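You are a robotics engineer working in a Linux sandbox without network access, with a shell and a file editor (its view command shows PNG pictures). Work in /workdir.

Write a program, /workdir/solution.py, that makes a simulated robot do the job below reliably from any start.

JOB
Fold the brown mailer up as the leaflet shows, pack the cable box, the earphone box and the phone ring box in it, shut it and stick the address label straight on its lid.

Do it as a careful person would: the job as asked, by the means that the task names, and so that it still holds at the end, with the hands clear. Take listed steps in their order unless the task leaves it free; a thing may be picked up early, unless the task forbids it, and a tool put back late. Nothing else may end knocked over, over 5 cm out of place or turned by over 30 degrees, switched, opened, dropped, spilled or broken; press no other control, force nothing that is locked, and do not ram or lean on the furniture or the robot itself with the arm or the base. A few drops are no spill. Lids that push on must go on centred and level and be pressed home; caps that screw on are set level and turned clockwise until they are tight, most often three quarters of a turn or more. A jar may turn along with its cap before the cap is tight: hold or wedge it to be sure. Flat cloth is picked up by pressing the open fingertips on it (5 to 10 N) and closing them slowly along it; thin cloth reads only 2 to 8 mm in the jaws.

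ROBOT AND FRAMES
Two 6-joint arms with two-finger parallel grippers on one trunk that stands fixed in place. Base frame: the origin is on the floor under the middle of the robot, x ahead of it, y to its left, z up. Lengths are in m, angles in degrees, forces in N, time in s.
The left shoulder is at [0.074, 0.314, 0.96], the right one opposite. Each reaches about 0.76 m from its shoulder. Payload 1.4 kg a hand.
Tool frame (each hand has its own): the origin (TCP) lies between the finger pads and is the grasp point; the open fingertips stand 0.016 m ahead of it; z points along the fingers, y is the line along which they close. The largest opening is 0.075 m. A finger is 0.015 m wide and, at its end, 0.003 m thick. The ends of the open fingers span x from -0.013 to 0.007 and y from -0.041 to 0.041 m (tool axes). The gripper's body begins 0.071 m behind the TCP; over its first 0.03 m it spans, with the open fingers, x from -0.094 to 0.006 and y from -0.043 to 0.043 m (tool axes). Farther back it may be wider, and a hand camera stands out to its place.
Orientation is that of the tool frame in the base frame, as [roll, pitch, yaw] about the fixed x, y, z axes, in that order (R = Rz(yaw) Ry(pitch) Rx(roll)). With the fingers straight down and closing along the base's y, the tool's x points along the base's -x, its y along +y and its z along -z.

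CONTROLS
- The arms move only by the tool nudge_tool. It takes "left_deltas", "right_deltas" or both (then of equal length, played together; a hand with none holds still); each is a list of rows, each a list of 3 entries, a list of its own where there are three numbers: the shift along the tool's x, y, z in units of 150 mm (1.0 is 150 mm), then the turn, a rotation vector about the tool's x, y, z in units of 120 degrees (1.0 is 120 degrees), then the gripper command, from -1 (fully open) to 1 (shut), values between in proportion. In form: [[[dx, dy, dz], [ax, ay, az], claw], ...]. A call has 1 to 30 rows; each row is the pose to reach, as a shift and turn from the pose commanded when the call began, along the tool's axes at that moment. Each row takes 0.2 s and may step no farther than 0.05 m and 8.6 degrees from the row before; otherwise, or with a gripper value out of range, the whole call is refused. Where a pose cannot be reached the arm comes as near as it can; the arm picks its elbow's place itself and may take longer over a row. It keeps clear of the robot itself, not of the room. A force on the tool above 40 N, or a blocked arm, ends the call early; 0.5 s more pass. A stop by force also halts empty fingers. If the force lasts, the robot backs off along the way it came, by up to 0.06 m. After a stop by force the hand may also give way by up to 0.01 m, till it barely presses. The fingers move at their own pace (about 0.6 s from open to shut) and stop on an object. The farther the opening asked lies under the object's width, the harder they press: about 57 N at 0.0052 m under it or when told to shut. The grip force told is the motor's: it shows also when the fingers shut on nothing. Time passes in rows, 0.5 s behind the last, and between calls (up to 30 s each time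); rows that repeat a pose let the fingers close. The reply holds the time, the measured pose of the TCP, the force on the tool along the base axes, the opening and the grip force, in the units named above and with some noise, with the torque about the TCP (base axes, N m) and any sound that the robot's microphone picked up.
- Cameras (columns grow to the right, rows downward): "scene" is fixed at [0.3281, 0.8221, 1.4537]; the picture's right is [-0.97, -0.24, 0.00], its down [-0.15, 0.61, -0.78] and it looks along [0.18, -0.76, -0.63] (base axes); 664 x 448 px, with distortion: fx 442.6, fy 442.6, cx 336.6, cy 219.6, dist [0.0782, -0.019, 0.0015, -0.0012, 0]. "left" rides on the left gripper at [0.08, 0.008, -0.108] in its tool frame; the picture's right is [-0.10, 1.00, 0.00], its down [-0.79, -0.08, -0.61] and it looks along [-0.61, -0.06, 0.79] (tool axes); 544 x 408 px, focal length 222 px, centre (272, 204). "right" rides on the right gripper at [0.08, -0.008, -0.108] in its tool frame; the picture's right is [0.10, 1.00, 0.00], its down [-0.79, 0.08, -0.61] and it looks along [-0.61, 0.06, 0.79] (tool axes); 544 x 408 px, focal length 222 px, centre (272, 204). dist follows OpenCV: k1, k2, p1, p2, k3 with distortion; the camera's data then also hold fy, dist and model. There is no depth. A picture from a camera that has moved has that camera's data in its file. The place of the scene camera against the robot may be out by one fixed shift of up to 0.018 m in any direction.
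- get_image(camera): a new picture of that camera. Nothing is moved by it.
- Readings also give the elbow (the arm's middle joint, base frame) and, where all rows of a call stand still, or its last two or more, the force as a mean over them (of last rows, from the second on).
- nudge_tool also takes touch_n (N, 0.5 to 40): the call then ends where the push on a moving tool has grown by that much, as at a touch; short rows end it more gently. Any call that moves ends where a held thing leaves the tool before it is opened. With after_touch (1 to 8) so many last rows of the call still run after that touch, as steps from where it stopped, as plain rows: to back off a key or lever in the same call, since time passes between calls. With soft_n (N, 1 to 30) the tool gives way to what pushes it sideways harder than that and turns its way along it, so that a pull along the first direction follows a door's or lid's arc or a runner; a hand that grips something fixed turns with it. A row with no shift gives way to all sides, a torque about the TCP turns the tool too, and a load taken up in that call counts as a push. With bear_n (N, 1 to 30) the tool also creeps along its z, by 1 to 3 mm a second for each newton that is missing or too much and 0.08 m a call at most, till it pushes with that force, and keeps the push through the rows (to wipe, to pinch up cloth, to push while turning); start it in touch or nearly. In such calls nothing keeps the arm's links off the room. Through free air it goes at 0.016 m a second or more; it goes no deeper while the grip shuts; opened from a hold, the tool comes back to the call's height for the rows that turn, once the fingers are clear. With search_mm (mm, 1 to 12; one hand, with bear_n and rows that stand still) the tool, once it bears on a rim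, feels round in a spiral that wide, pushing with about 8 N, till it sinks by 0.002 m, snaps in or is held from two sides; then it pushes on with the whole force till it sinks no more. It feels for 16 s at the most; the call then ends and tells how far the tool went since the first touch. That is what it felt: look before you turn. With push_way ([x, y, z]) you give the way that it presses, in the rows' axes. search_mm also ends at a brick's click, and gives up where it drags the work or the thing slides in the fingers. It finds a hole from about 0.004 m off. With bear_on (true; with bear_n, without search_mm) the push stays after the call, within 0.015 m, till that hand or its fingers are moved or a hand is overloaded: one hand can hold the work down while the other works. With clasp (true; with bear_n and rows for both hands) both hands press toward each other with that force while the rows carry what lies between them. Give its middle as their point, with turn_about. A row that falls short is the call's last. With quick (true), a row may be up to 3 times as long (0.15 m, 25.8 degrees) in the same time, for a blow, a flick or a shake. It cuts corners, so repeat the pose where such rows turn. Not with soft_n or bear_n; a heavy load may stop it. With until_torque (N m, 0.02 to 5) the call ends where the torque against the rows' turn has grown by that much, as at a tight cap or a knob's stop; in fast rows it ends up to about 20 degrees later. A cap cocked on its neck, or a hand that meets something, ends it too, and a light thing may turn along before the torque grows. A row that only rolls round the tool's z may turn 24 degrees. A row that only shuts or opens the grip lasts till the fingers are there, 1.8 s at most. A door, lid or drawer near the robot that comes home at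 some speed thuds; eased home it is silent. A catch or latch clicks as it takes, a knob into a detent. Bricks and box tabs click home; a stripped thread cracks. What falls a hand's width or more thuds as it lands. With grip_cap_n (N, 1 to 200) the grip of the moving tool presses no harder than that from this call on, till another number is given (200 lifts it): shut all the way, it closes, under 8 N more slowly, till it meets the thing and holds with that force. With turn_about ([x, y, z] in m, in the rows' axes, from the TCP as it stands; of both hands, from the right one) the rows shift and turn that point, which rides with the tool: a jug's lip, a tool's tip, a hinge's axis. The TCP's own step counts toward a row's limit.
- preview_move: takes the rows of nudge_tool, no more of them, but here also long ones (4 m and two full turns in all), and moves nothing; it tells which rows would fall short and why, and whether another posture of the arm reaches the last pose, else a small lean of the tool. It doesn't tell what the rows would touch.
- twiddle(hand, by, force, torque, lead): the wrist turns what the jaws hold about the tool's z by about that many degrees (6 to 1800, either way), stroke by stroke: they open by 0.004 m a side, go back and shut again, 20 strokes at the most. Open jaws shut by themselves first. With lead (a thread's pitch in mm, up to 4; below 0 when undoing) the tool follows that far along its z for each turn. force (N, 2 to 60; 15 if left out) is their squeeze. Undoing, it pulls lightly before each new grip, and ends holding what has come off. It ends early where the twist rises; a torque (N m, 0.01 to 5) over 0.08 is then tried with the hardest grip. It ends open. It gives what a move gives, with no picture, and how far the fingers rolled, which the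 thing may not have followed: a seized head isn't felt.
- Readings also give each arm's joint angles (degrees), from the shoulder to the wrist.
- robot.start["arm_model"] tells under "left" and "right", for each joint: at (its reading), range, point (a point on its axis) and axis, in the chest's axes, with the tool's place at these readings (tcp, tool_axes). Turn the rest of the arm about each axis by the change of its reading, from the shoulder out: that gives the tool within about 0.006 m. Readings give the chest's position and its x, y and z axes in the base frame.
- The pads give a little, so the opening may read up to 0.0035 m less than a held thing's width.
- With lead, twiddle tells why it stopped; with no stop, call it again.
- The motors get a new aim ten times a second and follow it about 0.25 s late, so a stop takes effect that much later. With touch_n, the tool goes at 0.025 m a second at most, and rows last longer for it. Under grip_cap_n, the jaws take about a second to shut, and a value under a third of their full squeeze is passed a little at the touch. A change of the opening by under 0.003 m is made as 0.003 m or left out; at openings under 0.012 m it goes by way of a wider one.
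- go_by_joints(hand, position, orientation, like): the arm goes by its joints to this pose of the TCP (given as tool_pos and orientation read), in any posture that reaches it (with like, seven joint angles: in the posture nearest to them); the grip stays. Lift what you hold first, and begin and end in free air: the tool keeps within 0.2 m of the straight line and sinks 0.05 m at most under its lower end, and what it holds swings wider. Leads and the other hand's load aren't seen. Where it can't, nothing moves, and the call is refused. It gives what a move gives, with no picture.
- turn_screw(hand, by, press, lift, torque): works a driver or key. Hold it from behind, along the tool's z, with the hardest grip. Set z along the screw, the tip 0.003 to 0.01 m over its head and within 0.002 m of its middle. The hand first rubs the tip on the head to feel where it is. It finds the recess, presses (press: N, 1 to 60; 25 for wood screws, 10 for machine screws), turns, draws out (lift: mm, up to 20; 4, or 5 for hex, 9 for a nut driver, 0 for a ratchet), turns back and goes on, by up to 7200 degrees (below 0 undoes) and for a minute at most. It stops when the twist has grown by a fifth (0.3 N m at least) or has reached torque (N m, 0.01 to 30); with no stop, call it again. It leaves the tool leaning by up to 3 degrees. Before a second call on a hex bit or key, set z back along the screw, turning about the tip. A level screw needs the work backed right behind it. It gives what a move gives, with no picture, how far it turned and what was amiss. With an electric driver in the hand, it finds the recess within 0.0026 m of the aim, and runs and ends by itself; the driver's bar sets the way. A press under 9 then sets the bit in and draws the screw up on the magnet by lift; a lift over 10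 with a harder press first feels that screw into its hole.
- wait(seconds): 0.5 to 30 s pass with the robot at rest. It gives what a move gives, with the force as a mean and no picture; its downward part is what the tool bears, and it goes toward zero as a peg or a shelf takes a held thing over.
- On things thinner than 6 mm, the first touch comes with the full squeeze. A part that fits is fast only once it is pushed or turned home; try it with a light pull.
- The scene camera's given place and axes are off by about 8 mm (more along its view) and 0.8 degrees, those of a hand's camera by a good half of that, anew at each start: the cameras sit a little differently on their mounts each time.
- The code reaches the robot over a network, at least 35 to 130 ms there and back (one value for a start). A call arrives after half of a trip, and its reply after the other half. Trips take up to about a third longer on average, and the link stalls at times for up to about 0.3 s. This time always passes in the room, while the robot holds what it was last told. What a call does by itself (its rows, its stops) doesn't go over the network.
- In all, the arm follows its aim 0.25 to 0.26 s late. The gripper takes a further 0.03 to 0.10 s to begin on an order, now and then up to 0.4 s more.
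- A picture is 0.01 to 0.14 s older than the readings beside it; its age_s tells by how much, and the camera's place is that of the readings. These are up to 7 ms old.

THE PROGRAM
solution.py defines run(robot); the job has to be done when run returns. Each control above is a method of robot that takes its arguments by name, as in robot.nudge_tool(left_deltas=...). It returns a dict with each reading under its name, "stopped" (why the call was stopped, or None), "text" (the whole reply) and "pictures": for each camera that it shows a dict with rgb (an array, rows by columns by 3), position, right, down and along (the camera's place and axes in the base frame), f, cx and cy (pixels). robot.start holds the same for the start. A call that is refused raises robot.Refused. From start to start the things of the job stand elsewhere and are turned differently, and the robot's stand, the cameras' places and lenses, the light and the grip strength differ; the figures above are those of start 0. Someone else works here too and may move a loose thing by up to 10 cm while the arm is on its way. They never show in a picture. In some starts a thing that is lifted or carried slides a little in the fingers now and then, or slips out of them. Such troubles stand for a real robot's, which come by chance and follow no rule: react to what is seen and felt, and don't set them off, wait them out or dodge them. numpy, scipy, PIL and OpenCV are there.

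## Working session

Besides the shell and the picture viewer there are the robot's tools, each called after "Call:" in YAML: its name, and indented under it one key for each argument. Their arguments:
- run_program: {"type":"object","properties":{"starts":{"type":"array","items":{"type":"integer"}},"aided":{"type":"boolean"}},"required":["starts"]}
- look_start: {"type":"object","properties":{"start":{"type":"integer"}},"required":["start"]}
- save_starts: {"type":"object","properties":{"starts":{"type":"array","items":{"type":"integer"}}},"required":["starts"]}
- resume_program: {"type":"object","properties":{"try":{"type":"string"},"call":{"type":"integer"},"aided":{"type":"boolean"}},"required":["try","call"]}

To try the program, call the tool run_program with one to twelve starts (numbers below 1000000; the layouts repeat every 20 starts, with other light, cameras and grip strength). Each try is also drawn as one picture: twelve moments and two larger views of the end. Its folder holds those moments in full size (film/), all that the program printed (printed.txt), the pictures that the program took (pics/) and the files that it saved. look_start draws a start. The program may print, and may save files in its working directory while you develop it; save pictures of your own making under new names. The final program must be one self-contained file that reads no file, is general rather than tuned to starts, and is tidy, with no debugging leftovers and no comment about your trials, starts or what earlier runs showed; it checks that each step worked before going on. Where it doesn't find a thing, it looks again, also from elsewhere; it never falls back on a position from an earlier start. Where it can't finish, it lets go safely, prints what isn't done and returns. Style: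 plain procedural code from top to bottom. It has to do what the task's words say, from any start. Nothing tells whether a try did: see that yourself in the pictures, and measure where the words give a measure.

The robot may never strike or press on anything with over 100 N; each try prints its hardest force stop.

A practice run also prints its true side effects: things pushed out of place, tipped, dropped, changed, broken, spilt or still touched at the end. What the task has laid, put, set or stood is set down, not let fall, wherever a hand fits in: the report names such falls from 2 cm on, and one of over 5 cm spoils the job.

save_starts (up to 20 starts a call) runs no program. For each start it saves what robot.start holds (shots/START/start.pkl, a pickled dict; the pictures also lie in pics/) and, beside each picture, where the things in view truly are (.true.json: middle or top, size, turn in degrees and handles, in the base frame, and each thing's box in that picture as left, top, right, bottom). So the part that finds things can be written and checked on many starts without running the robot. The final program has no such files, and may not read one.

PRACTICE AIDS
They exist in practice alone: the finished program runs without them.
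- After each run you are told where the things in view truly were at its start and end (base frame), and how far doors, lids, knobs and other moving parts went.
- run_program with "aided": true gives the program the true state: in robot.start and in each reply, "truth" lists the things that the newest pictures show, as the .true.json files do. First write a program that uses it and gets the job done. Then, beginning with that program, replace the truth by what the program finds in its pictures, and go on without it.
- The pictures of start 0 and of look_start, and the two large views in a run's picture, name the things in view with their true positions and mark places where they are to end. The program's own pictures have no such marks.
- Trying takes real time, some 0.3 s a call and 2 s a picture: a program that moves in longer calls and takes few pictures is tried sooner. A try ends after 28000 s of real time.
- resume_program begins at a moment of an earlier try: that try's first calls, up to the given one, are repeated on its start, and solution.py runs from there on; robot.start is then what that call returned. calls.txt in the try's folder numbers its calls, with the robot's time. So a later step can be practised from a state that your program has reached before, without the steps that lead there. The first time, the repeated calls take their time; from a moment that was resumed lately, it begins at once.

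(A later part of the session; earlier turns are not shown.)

```bash
cd /workdir; cat src/b_see.py
```

```text
"## Cameras"
"# The outer and inner outline of an open finger as its own hand's camera sees it."
FINGER_OUTER=np.array([(6.4,39.6,11.2),(6.5,40.4,6.3),(6.5,41.5,.2),(6.6,42.6,-7),(6.8,44.4,-15.5),(6.9,48,-24),(7,51.9,-33.7),(7.1,55.9,-43.4),(7.2,59.6,-53.1)])
FINGER_INNER=np.array([(3.7,37.3,14.8),(-1.5,36.6,13),(-6.9,36.6,9.9),(-11.4,36.8,5.1),(-16.8,36.8,-1),(-23,37.1,-8.2),(-29.2,37.5,-15.5),(-36.2,37.9,-24),(-43.9,38.4,-32.5)])
def project(picture,pose,points):
    """Pixels at which a camera at this pose sees the points."""
    local=(points-pose[0])@pose[1]; x,y=np.moveaxis(local[...,:2]/np.maximum(local[...,2:],1),-1,0)
    if 'dist' in picture:
        k1,k2,p1,p2,k3=picture['dist']; r=np.minimum(x*x+y*y,2); grow=1+k1*r+k2*r**2+k3*r**3
        x,y=x*grow+2*p1*x*y+p2*(r+2*x*x),y*grow+p1*(r+2*y*y)+2*p2*x*y
    return np.stack([picture['f']*x+picture['cx']-.5,picture.get('fy',picture['f'])*y+picture['cy']-.5],-1)
def given_pose(picture):
    u,_,v=np.linalg.svd(np.array([picture['right'],picture['down'],picture['along']]).T)
    return 1000*np.array(picture['position']),u@v
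def shifted(pose,by): return pose[0]+by[:3],Rotation.from_rotvec(by[3:],degrees=True).as_matrix()@pose[1]
def sample(image,pixels):
    """The image's values at the pixels, and 0 outside it."""
    return map_coordinates(image,[pixels[...,1],pixels[...,0]],order=1)
def peak_offset(before,peak,after): return np.clip(.5*(before-after)/(before-2*peak+after-1e-9),-1,1)
def find_mount(h,picture):
    """Pose of a hand's camera in its tool frame, from the outlines of the open fingers."""
    s=SIDE[h]; right=unit(np.array([.0974*s,.9952,0])); along=np.array([-.6093,.0596*s,.7908]); along=unit(along-right*(along@right))
    drawn=np.array([79.8,-8*s,-107.8]),np.array([right,np.cross(along,right),along]).T
    image=cv2.GaussianBlur(picture['rgb'][...,0]**.7,(0,0),.7); steps=np.linspace(0,8,25)
    points=np.array([np.array([np.interp(steps,range(9),c) for c in outline.T]).T*[1,k,1]-.46*Y for k in(1,-1) for outline in(FINGER_OUTER,FINGER_INNER)])
    def pixels(by): return project(picture,shifted(drawn,by),points)
    normals=unit(np.gradient(pixels(np.zeros(6)),axis=1))[...,::-1]*[1,-1]*np.array([1,-1,-1,1])[:,None,None]
    def contrast(by): at=pixels(by); return np.clip(sample(image,at+1.5*normals)-sample(image,at-1.5*normals),-5,5).sum()
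    by=max((np.r_[drawn[1]@shift,0,0,0] for shift in itertools.product(range(-10,11),range(-10,11),(-9,-4.5,0,4.5,9))),key=contrast)
    for reach in(3,2,2):
        at,t=pixels(by),np.arange(-reach,reach+.01,.25)
        slope=gaussian_filter1d(sample(image,at[:,:,None]+t[:,None]*normals[:,:,None]),2,axis=2,order=1)
        k=slope[...,1:-1].argmax(2)[...,None]+1; near=[np.take_along_axis(slope,k+i,2)[...,0] for i in(-1,0,1)]
        edges=at+normals*(t[k[...,0]]+.25*peak_offset(*near))[...,None]; weight=np.clip(near[1]/.6,0,1)/.3
        def misfit(x): return np.r_[(((pixels(x)-edges)*normals).sum(2)*weight).ravel(),x[:3]/4,x[3:]/.17]
        by=least_squares(misfit,by,loss='soft_l1').x
    return shifted(drawn,by)
def make_view(camera,picture,reading):
    """A picture with its log brightness, its two log colour ratios and the joint angles that go with it."""
    rgb=picture['rgb'].astype(np.float32); log=np.log(cv2.GaussianBlur(rgb,(0,0),.9)+3)
    return SimpleNamespace(camera=camera,picture=picture,light=np.log(rgb.mean(2)+6),red=log[...,0]-log[...,1],yellow=log[...,1]-log[...,2],q={h:joints(h,*read_pose(h,reading)) for h in HANDS},width={h:1000*reading[h+'_gripper_width'] for h in HANDS})
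def camera_pose(view,errors=None):
    """Where the view's camera truly is."""
    error=(errors or S.errors)[view.camera]
    if view.camera=='scene': return shifted(given_pose(view.picture),error)
    p,R=arm(view.camera,view.q[view.camera]+error)[:2]; mount=S.mounts[view.camera]
    return p+R@mount[0],R@mount[1]
"## Fitting shapes to pictures"
def solid(outlines,height,piece=14):
    """Flat convex bodies: their faces as planes, and their edges cut into short pieces."""
    planes,pieces,owners=[],[],[]
    for k,outline in enumerate(outlines):
        normals,offsets=sides_of(outline); faces=[(0,0,1,height),(0,0,-1,0),*np.c_[normals,0*offsets,offsets]]
        planes.append(faces+[faces[0]]*(10-len(faces))); corners=np.array(outline,float)
        edges=[(np.r_[a,z],np.r_[b,z]) for a,b in zip(corners,np.roll(corners,1,0)) for z in(0,height)]
        if height>8: edges+=[(np.r_[a,0],np.r_[a,height]) for a in corners]
        for a,b in edges:
            cuts=np.linspace(a,b,int(np.linalg.norm(b-a)/piece+1.5)); pieces+=zip(cuts,cuts[1:]); owners+=[k]*(len(cuts)-1)
    return SimpleNamespace(planes=np.array(planes,float),pieces=np.array(pieces),owners=np.array(owners))
def moved_planes(planes,R,t):
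    normals=planes[...,:3]@R.transpose(0,2,1)
    return np.concatenate([normals,planes[...,3:]+normals@t[...,None]],2)
def arm_planes(view):
    """The faces of the arms' parts, which hide what lies behind them."""
    out=[]
    for h in HANDS:
        p,R=arm(h,view.q[h]+S.errors[h])[:2]; w=view.width[h]/2; own=h==view.camera; pad=1.5 if own else 6
        centres,axes,halves=some(arm_blocks(h,p,R,75),[3] if own else slice(3,None))
        faces=np.concatenate([np.tile(np.r_[np.eye(3),-np.eye(3)],(len(halves),1,1)),np.tile(halves+pad,2)[...,None]],2)
        fingers=np.array([[(1,0,0,6.5+pad),(0,0,1,16+pad),(0,-k,0,pad-w),(0,k,.25,w+7+pad),(-.75,0,.66,12.5+pad),(0,0,-1,72)] for k in(1,-1)])
        out+=[moved_planes(faces,axes,centres),moved_planes(fingers,np.array([R,R]),np.array([p,p]))]
    return np.concatenate(out)
def first_hit(eye,points,planes,shrink=0):
    """Where the rays from the eye through the points first meet a body, in parts of the way to each point."""
    flat=planes.reshape(-1,4).astype(np.float32); rate=(points-eye).astype(np.float32)@flat[:,:3].T+np.float32(1e-9)
    t=((flat[:,3]-shrink-flat[:,:3]@eye).astype(np.float32)/rate).reshape(len(points),*planes.shape[:2]); leaving=(rate>0).reshape(t.shape)
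    enter,leave=np.where(leaving,0,t).max(2),np.where(leaving,t,np.inf).min(2)
    return np.where(enter<leave,enter,np.inf).min(1)
def edge_clues(view,pose,planes,ends,mask,reach,inner):
    """For each piece of edge in view: its number, its normal in the picture, and likely edges along that normal."""
    eye,middle=pose[0],ends.mean(1); pixels=project(view.picture,pose,ends); centre=pixels.mean(1); depth=(middle-eye)@pose[1][:,2]
    along=pixels[:,1]-pixels[:,0]; normal=unit(along)[:,::-1]*[1,-1]; size=np.array(mask.shape[::-1])
    seen=np.flatnonzero((depth>40)&(centre>3).all(1)&(centre<size-4).all(1)&(np.linalg.norm(along,axis=1)>1.5))
    seen=seen[first_hit(eye,middle[seen],planes,.3)>1-1/depth[seen]]
    pixel=normal[seen]@pose[1][:,:2].T*(depth[seen]/view.picture['f'])[:,None]; arms=arm_planes(view)
    def covered(bodies,offsets,limit): return np.array([first_hit(eye,middle[seen]+k*pixel,bodies)<limit for k in offsets])
    left2,left,right,right2=covered(planes,(-2.5,-.3,.3,2.5),9)
    outline=(left&left2&~right&~right2)|(right&right2&~left&~left2)
    keep=(outline|(inner&left&right&left2&right2))&~covered(arms,(-2,2),np.where(outline,1.3,1)).any(0)
    seen,outline=seen[keep],outline[keep]; normal=normal[seen]*np.where(left[keep],1,-1)[:,None]
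    t=np.arange(-reach-4,reach+4.1,.5); line=centre[seen,None,None]+t[:,None,None]*normal[:,None,None]+np.linspace(-.4,.4,5)[:,None]*along[seen,None,None]
    inside,light=sample(mask,line).mean(2),sample(view.light,line).mean(2)
    step=-gaussian_filter1d(inside,2.6,order=1)*3.6*np.clip(np.roll(inside,5,1)+.5,0,1)*np.clip(.5-np.roll(inside,-5,1),0,1)
    shade=np.hypot(gaussian_filter1d(light,1.8,order=1)*25,np.maximum(gaussian_filter1d(light,4)-gaussian_filter1d(light,1.5),0)*25)
    shade=.5*np.tanh(shade)*np.clip(np.minimum(np.roll(inside,6,1),np.roll(inside,-6,1))+.3,0,1)
    strength=np.where(outline[:,None],step,shade); before,peak,after=strength[:,7:-9],strength[:,8:-8],strength[:,9:-7]
    order=np.argsort(np.where((peak>before)&(peak>=after),-peak,0),1)[:,:5]
    offsets=np.take_along_axis(t[8:-8]+.5*peak_offset(before,peak,after),order,1)
    weights=np.take_along_axis(np.where((peak>before)&(peak>=after),np.clip(peak,0,1)**2,0),order,1)
    known=abs(inside[:,abs(t)<5]).mean(1)>.5
    return SimpleNamespace(seen=seen,normal=normal,offsets=offsets,weights=weights,outline=outline&known,noise=np.hypot(.8,view.picture['f']/depth[seen]),centre=centre[seen])
def fit(views,masks,shape,place,start,covariance,reaches,inner=False):
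    """Adjust a shape's parameters, and any camera errors behind them, until its edges lie on those of the pictures.

    place(x) gives the bodies' frames and the views' camera poses. The result also counts the pieces of outline
    that were found and missed, and weighs the evidence of all edges.
    """
    x,prior=start.copy(),np.linalg.inv(covariance); free=np.flatnonzero(np.diag(covariance)>1e-5)
    def edges(R,t): return shape.pieces@R[shape.owners].transpose(0,2,1)+t[shape.owners,None]
    for reach in reaches:
        R,t,poses=place(x); ends,planes=edges(R,t),moved_planes(shape.planes,R,t)
        clues=[edge_clues(view,pose,planes,ends,mask,reach,inner and reach<12) for view,pose,mask in zip(views,poses,masks)]
        def across(x):
            R,t,poses=place(x); middles=edges(R,t).mean(1)
            return np.concatenate([(project(view.picture,pose,middles[c.seen])*c.normal).sum(1) for view,pose,c in zip(views,poses,clues)])
        here=across(x); slopes=np.zeros((len(here),len(x)))
        for k in free: slopes[:,k]=(across(x+.05*np.eye(len(x))[k])-here)/.05
        offsets,weights,outline,noise=[np.concatenate([getattr(c,name) for c in clues]) for name in('offsets','weights','outline','noise')]
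        spread=np.minimum(((slopes@covariance)*slopes).sum(1),(reach/2)**2); change=np.zeros(len(x))
        for cooling in .55**np.arange(9):
            variance=noise**2+cooling*spread; likely=weights*np.exp(-.5*(offsets-(slopes@change)[:,None])**2/variance[:,None])
            share=likely/(likely.sum(1,keepdims=True)+.03); trust=.5/variance
            information=slopes.T@(slopes*(trust*share.sum(1))[:,None])+prior
            change=np.linalg.solve(information,slopes.T@(trust*(share*offsets).sum(1))+prior@(start-x))
        x=x+change
    found=share.sum(1)>.5
    dbg(setattr(S,'clues',(clues,found,slopes@change)))
    evidence=(np.log((likely.sum(1)+.03)/.1)*np.where(outline,1,.5)).sum()-(x-start)@prior@(x-start)
    return SimpleNamespace(x=x,covariance=np.linalg.inv(information),found=(outline&found).sum(),missed=(outline&~found).sum(),evidence=evidence)
CAMERAS=('left','right','scene')
"# How far each camera error may stray between two looks; the joints have some play."
PLAY=np.diag(np.r_[[.25]*12,[.3]*3,[.02]*3]**2)
def fit_thing(views,mask_of,shape,frames,start,doubt,reaches=(14,8,5),inner=False):
    """Fit a thing's parameters together with the cameras' errors; frames(parameters) places its bodies."""
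    n=len(start); covariance=np.zeros((n+18,n+18)); covariance[:n,:n]=np.diag(np.square(doubt)); covariance[n:,n:]=S.doubt+PLAY
    def errors(x): return dict(zip(CAMERAS,x[n:].reshape(3,6)))
    def place(x): return *frames(x[:n]),[camera_pose(view,errors(x)) for view in views]
    result=fit(views,[mask_of(view) for view in views],shape,place,np.r_[start,S.usual],covariance,reaches,inner)
    result.errors,result.doubt,result.x=errors(result.x),result.covariance[n:,n:],result.x[:n]
    result.good=result.found>=6 and result.missed<.3*result.found
    return result
def adopt(result):
    """Work with the camera errors of this fit from now on, and let them correct the usual ones."""
    S.errors=result.errors; gain=S.doubt@np.linalg.inv(S.doubt+PLAY)
    S.usual=S.usual+gain@(np.concatenate([S.errors[c] for c in CAMERAS])-S.usual)
    S.doubt=S.doubt-gain@(S.doubt+PLAY-result.doubt)@gain.T+.03*PLAY
def unhidden(view,mask):
    """The mask, with 0 wherever an arm is in the way."""
    eye,R=camera_pose(view); picture=view.picture; v,u=np.mgrid[4:mask.shape[0]:8,4:mask.shape[1]:8]
    rays=np.c_[(u.ravel()-picture['cx'])/picture['f'],(v.ravel()-picture['cy'])/picture['f'],np.ones(u.size)]@R.T
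    free=np.isinf(first_hit(eye,eye+rays,arm_planes(view))).reshape(u.shape)
    return np.pad(mask*cv2.resize(free*1.,mask.shape[::-1]),1)
def search(views,parts,xs,ys,yaws):
    """The pose (x, y, yaw) on the table at which a pattern of (mask, points, weight) parts is seen best."""
    places=np.array([(x,y,TABLE_TOP) for x in xs for y in ys]); scores=np.zeros((len(yaws),len(places)))
    for view in views:
        pose=camera_pose(view)
        for mask_of,points,weight in parts:
            mask=unhidden(view,cv2.GaussianBlur(mask_of(view),(0,0),1.5))
            for k,yaw in enumerate(yaws):
                pixels=project(view.picture,pose,places[:,None]+points@rot(Z,yaw).T)+1.5
                u,v=np.moveaxis(np.clip(pixels,0,np.array(mask.shape[::-1])-1).astype(int),-1,0); scores[k]+=weight*mask[v,u].mean(1)
    k,i=np.unravel_index(scores.argmax(),scores.shape)
    return np.r_[places[i,:2],yaws[k]]
def around(middle,span,step): return middle+np.arange(-span,span+.1,step)
def patch(length,width,height,n=4):
    """Points over a level rectangle."""
    return np.array([(x*length,y*width,height) for x in np.linspace(-.42,.42,n) for y in np.linspace(-.42,.42,n)])
def border(length,width,height,n=5):
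    """Points along the sides of a level rectangle."""
    return np.array([(x*length,y*width,height) for t in np.linspace(-.4,.4,n) for k in(-.5,.5) for x,y in((t,k),(k,t))])
def block_shape(length,width,height): return solid([[(x*length/2,y*width/2) for x,y in((-1,-1),(1,-1),(1,1),(-1,1))]],height,10)
def standing(x):
    """The frame of a thing at x, y, yaw and height."""
    return rot(Z,x[2])[None],np.array([[x[0],x[1],TABLE_TOP+x[3]]])
"## Colours"
def table_grid(view,height=0,step=5):
    """Points spread over the table's front part, and their pixels."""
    x,y=np.meshgrid(np.arange(120,800,step),np.arange(-650,700,step),indexing='ij'); points=np.stack([x,y,0*x+TABLE_TOP+height],-1)
    return points,project(view.picture,camera_pose(view),points)
def learn_wood(view):
    """Note the table's colour in this camera; all other colours are told from it."""
    pixels=table_grid(view)[1]; red,yellow,light=[sample(image,pixels).ravel() for image in(view.red,view.yellow,view.light)]
    wood=(light>3.9)&(yellow-red>.15); counts,edges=np.histogram(red[wood],np.arange(-.2,.4,.01))
    wood&=abs(red-edges[gaussian_filter1d(counts*1.,1.5).argmax()]-.005)<.03
    S.wood[view.camera]=np.median(red[wood]),np.median(yellow[wood])
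def tint(view): return view.red-S.wood[view.camera][0],view.yellow-S.wood[view.camera][1],cv2.GaussianBlur(view.light,(0,0),.8)
def all_of(*tests): return np.clip(np.minimum.reduce(tests),-1,1)
def card_mask(view):
    """1 where the picture shows card, -1 where it shows something else, and 0 where it is too dark to tell."""
    red,_,light=tint(view)
    return all_of((red-.0425)/.034,(.36-red)/.04)*np.clip((light-3.3)/.4,0,1)
def blue_mask(view):
    red,yellow,_=tint(view)
    return all_of((-.76-red-yellow)/.12)
def orange_mask(view):
    red,yellow,_=tint(view)
    return all_of((red-.22)/.08,(yellow-.6*red+.3)/.1)
def white_mask(view):
    red,yellow,light=tint(view)
    return all_of((-.17-yellow)/.05,np.maximum(np.minimum((red+yellow+.46)/.04,(light-3.95)/.15),(light-4.75)/.15),(red+yellow+.6)/.05)
def label_mask(view):
    _,yellow,light=tint(view)
    return all_of((-.15-yellow)/.06,(cv2.morphologyEx(light,cv2.MORPH_CLOSE,np.ones((3,3)))-4.45)/.2)
def slate_mask(view):
    """The dark, bluish grey of the tray and the feeder."""
    red,yellow,light=tint(view)
    return all_of((-.38-red-yellow)/.06,(4.6-light)/.2)
def paper_mask(view):
    red,yellow,light=tint(view)
    return all_of((red+yellow+.35)/.03,np.maximum((-.1-yellow)/.05,(red-.04)/.03),(light-4.2)/.2)
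```

```bash
cd /workdir; cat src/c_move.py
```

```text
"## Moving"
def call(name,**arguments):
    try: reply=getattr(S.robot,name)(**arguments)
    except S.robot.Refused as error: raise Trouble('%s was refused: %s'%(name,error))
    if 'left_tool_pos' in reply: S.reading=reply
    S.clicked=S.clicked or 'click' in str(reply.get('heard'))
    dbg(note(name,reply))
    return reply
def rest(seconds):
    if not S.rehearsal: call('wait',seconds=seconds)
def require(condition,complaint):
    if not(condition or S.rehearsal): raise Trouble(complaint)
def work_at(x,y,yaw): S.place=np.array([x,y,yaw],float)
def work_frame(): return np.r_[S.place[:2],TABLE_TOP],rot(Z,S.place[2])
def hand(heading=0,pitch=0,lean=0):
    """Orientation of a hand that points down and closes along X, then pitched to point back, leant and turned."""
    return rot(Z,90+heading)@rot(X,lean)@rot(Y,-pitch)@DOWN
def fingertip(side,width): return TIP+side*width/2*Y
def levers(h,p,R,tip):
    """Joint angles at a pose in the work frame, and how the point tip shifts and turns with each joint."""
    origin,frame=work_frame(); point=origin+frame@p; q=joints(h,point-frame@R@tip,frame@R)
    if q is None: raise Trouble('the %s hand cannot reach its place'%h)
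    places,axes=arm(h,q)[2:4]
    return q,np.cross(axes,point-places)@frame,axes@frame
def aim(h,p,R,width=None,tip=TIP,force=(0,0,0),moment=(0,0,0)):
    """The command that brings the hand's point tip to p and makes its soft joints push with a force and a moment (N mm)."""
    q,shifts,turns=levers(h,np.array(p,float),R,tip); give=np.degrees((shifts@force+turns@moment)/JOINT_STIFFNESS)
    return SimpleNamespace(command=arm(h,q-S.errors[h]+give)[:2],pose=arm(h,q)[:2],width=width)
def compliance(h,p,R,tip):
    shifts=levers(h,p,R,tip)[1]
    return shifts.T/JOINT_STIFFNESS@shifts
def true_pose(h): return S.aims[h].pose if S.rehearsal else arm(h,joints(h,*read_pose(h,S.reading))+S.errors[h])[:2]
def where(h,tip=TIP):
    """Place of a point of the hand, and the hand's orientation, in the work frame."""
    (p,R),(origin,frame)=true_pose(h),work_frame()
    return (p+R@tip-origin)@frame,frame.T@R
def opening(h): return 1000*S.reading[h+'_gripper_width']
def stand_still(h):
    """Take the hand's measured pose as its command, as the robot does after a stop."""
    pose=read_pose(h,S.reading); S.aims[h]=SimpleNamespace(command=pose,pose=pose,width=S.aims[h].width if h in S.aims else opening(h))
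def between(a,b,t):
    turn=Rotation.from_matrix(a[1].T@b[1]).as_rotvec()
    return a[0]+t*(b[0]-a[0]),a[1]@Rotation.from_rotvec(t*turn).as_matrix()
def angle_between(A,B): return np.degrees(np.arccos(np.clip((np.trace(A.T@B)-1)/2,-1,1)))
def rows_along(last,aims,step):
    """Aims in steps short enough for one row each."""
    rows=[]
    for goal in aims:
        (p0,R0),(p1,R1)=last.command,goal.command; n=int(max(np.linalg.norm(p1-p0)/step,angle_between(R0,R1)/7.5))+1
        width=last.width if goal.width is None else goal.width
        rows+=[SimpleNamespace(command=between(last.command,goal.command,k/n),pose=between(last.pose,goal.pose,k/n),width=width) for k in range(1,n+1)]
        last=rows[-1]
    return rows
def room(h,goal,width,others=(),folds=()):
    """Margins (mm) of an aim: to the joint limits, the trunk, the table, the things on it, other blocks and the mailer."""
    margins=[3*min(slack(h,*goal.command),slack(h,*goal.pose))]
    if margins[0]<0: return margins
    commanded,true=arm_blocks(h,*goal.command,width),arm_blocks(h,*goal.pose,width); body=some(true,slice(2,None)); origin,frame=work_frame()
    margins+=[gap(some(commanded,slice(9)),TRUNK),2*gap(body,TABLE),gap(true,joined(*S.obstacles.values()))]
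    return margins+[gap(commanded,other) for other in others]+[2*point_gap(sheet(S.fold|fold)@frame.T+origin,body) for fold in folds]
def best(options,margins):
    """The option whose least margin is the largest."""
    def score(option):
        try: found=margins(option)
        except Trouble: return -999
        return min(found)+.02*np.minimum(found,40).sum()
    return max(options,key=score)
def delta(start,row):
    (p0,R0),(p,R)=start.command,row.command
    return [((p-p0)@R0/150).tolist(),(Rotation.from_matrix(R0.T@R).as_rotvec(degrees=True)/120).tolist(),float(np.clip(1-row.width/37.5,-1,1))]
def move(paths,step=30,**options):
    """Take one or both hands through their aims."""
    rows={h:rows_along(S.aims[h],aims,step) for h,aims in paths.items()}; restarts=0
    dbg(audit(rows,step))
    while any(rows.values()) and not S.rehearsal:
        n=min(30,max(map(len,rows.values())))
        for h in rows:
            rows[h]+=[(rows[h] or[S.aims[h]])[-1]]*(n-len(rows[h]))
            n=next((k for k in range(1,n) if angle_between(S.aims[h].command[1],rows[h][k].command[1])>115),n)
        deltas={h+'_deltas':[delta(S.aims[h],row) for row in rows[h][:n]] for h in rows}
        require('fall short' not in call('preview_move',**deltas)['text'],'a move is out of reach')
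        reply=call('nudge_tool',**deltas,**options); stopped=reply['stopped']
        for h in rows: S.aims[h]=rows[h][n-1]
        if stopped or 'out of reach' in reply['text']:
            for h in rows: stand_still(h)
            restarts+=1; require('left the tool' in str(stopped) and restarts<6,'a move was stopped: %s'%stopped)
            done=re.search(r'row (\d+)',stopped); n=min(n,int(done.group(1))) if done else n
            rows={h:rows_along(S.aims[h],rows[h][n-1:],step+1) for h in rows}
        else: rows={h:rows[h][n:] for h in rows}
    if S.rehearsal: S.aims|={h:rows[h][-1] for h in rows}
def go(h,*aims,**options): move({h:aims},**options)
def settle(h,p,R,width=None,tip=TIP):
    """Bring the hand to a place in spite of its joints' friction; returns what had to be added to the aim."""
    trim=np.zeros(3)
    for last in(False,False,True):
        go(h,aim(h,p+trim,R,width,tip),step=12); miss=p-where(h,tip)[0]
        if last or np.linalg.norm(miss)<2: return trim
        trim=trim+.8*miss
def in_base(h,p,R,width=None):
    origin,frame=work_frame()
    return aim(h,(p-origin)@frame,frame.T@R,width)
def park(*hands,width=None): move({h:[in_base(h,(270,-330*SIDE[h],984),rot(Z,30*SIDE[h])@DOWN,width)] for h in hands},step=45)
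"## Looking"
MAILER=solid([panel[3] for panel in PANELS.values()],3)
FOLDS=['rock','roll','up']+HINGES
def pictures(*cameras):
    views=[make_view(camera,call('get_image',camera=camera)['pictures'][camera],S.reading) for camera in cameras]
    dbg(keep(views))
    return views
def mailer_frames(x):
    turn=rot(Z,x[2]); R,t=map(np.array,zip(*panel_frames(dict(zip(FOLDS,x[3:]))).values()))
    return turn@R,t@turn.T+[*x[:2],TABLE_TOP]
def fit_mailer(views,place,fold,moved=(),shift=6,reaches=(14,8,5)):
    """Fit the mailer from a guess; the hinges that were just moved are the least sure."""
    doubt=[shift,shift,shift/2]+[9 if name in moved else 2.5 if name in HINGES else .6 for name in FOLDS]
    return fit_thing(views,card_mask,MAILER,mailer_frames,np.r_[place,[fold.get(name,0) for name in FOLDS]],doubt,reaches,True)
def search_mailer(views,fold,xs,ys,yaws):
    points=sheet(fold)
    return search(views,[(card_mask,points[::len(points)//110],1)],xs,ys,yaws)
def look(cameras=CAMERAS,expected=None,*others):
    """Measure the mailer's place and folds, which are expected to be as given, or else as in one of the others."""
    expected=expected or{}
    if S.rehearsal:
        S.fold=S.fold|expected
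        return
    views=pictures(*cameras); folds=[S.fold|expected|other for other in({},*others)]
    def likeliest(guesses,*loose):
        results=[fit_mailer(views,place,fold,expected,*loose) for place,fold in guesses]
        return max(results,key=lambda result:result.evidence+8*(result is results[0]))
    result=likeliest([(S.place,fold) for fold in folds])
    if not result.good:
        views+=pictures(*[camera for camera in CAMERAS if camera not in cameras]); x,y,yaw=S.place
        guesses=[(search_mailer(views,fold,around(x,120,12),around(y,120,12),around(yaw,42,7)),fold) for fold in folds]
        result=likeliest([(S.place,folds[0])]+guesses,12,(24,14,8,5))
    dbg(judge(result,views))
    require(result.good,'the mailer was not seen clearly')
    adopt(result); work_at(*result.x[:3]); S.fold=dict(zip(FOLDS,result.x[3:]))|{'roll':0,'up':0}
    if S.fold['rock']<8: S.fold['rock']=0
    for h in S.grips: note_grip(h,S.grips[h][0])
"## Touching and holding the mailer"
def frames_at(fold): return panel_frames(S.fold|fold)
def on(name,x,y,z=1.5,fold={}):
    """A point of a panel, given as it lies in the flat mailer."""
    R,t=frames_at(fold)[name]
    return R@(x,y,z)+t
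def touch(h,name,spot,fold,R,push,width=0,tip=TIP,away=0,drag=0,face=1):
    """The aim that lays a finger against a panel's outside (or inside, face -1) at the given folds, and pushes."""
    axes,origin=frames_at(fold)[name]; out=-face*axes[:,2]; p=axes@(*spot,0)+origin+np.arange(50)[:,None]*out
    fingers=np.vstack([(FINGER+width/2*Y)*[1,k,1] for k in(-1,1) if k*tip[1]>=0]); local=(p[:,None]+(fingers-tip)@R.T-origin)@axes
    free=np.argmin(((face*(local[...,2]-1.5)>-1.5)&(outside(local,name)<0)).any(1))
    return aim(h,p[free]+away*out,R,width,tip,drag-push*out)
def pin(h,spots,push,pull,path,folds,twist=0,high=90,headings=(0,45,90)):
    """Press the card to the table at a spot (x, y, opening) that is clear of the other hand's path and of the folds to come."""
    s=SIDE[h]; others=[arm_blocks(OTHER[h],*goal.command,0) for goal in path if slack(OTHER[h],*goal.command)>-20]; force=(*pull,-push)
    options=[(np.array([x,y,3.]),hand(heading*s,pitch),width) for x,y,width in spots for heading in headings for pitch in(5,10,15,25,35)]
    p,R,width=best(options,lambda o:room(h,aim(h,o[0],o[1],force=force),o[2],others,folds))
    go(h,aim(h,p+high*Z-50*R[:,2]*[1,1,0],R,width),aim(h,p+12*Z,R),step=40); go(h,aim(h,p,R,force=-3*Z),step=4)
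    go(h,aim(h,where(h)[0],R,force=force,moment=twist*Z),step=12)
def unpin(h):
    p,R=where(h); go(h,aim(h,p+3*Z,R),aim(h,p+80*Z-50*R[:,2]*[1,1,0],R),step=25)
def note_grip(h,name):
    """Remember how the hand sits on the panel that it holds."""
    (p,R),(axes,origin)=where(h,PAD),frames_at({})[name]; S.grips[h]=name,(p-origin)@axes,axes.T@R
def holding(h,fold={},force=(0,0,0),moment=(0,0,0)):
    """The aim that keeps the hand's hold on its panel at the given folds."""
    name,p,R=S.grips[h]; axes,origin=frames_at(fold)[name]
    return aim(h,axes@p+origin,axes@R,None,PAD,force,moment)
def wall_grip(h,width,back=0,fold={}):
    """The aim at which a hand takes the front wall near its own end."""
    s=SIDE[h]; z=rot(Z,38*s)@Y; x=-s*np.cross(Z,z); R=frames_at(fold)['front'][0]@np.array([x,np.cross(z,x),z]).T
    return aim(h,on('front',50*s,-96,1.5,fold)-back*R[:,2],R,width,PAD)
def take_wall(h):
    if h in S.grips: return
    go(h,wall_grip(h,50,75),step=25); look((h,'scene')); go(h,wall_grip(h,50,60),wall_grip(h,50),step=25); go(h,*[wall_grip(h,0)]*3)
    require(1.2<opening(h)<5,'the front wall is not between the fingers')
    axes,origin=frames_at({})['front']; p,R=wall_grip(h,0).pose; base,frame=work_frame()
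    S.grips[h]='front',((p+R@PAD-base)@frame-origin)@axes,(frame@axes).T@R
def free_wall(h):
    if h in S.grips:
        del S.grips[h]; p,R=where(h); go(h,*[aim(h,p,R,40)]*2,aim(h,p-75*R[:,2],R),step=20)
```

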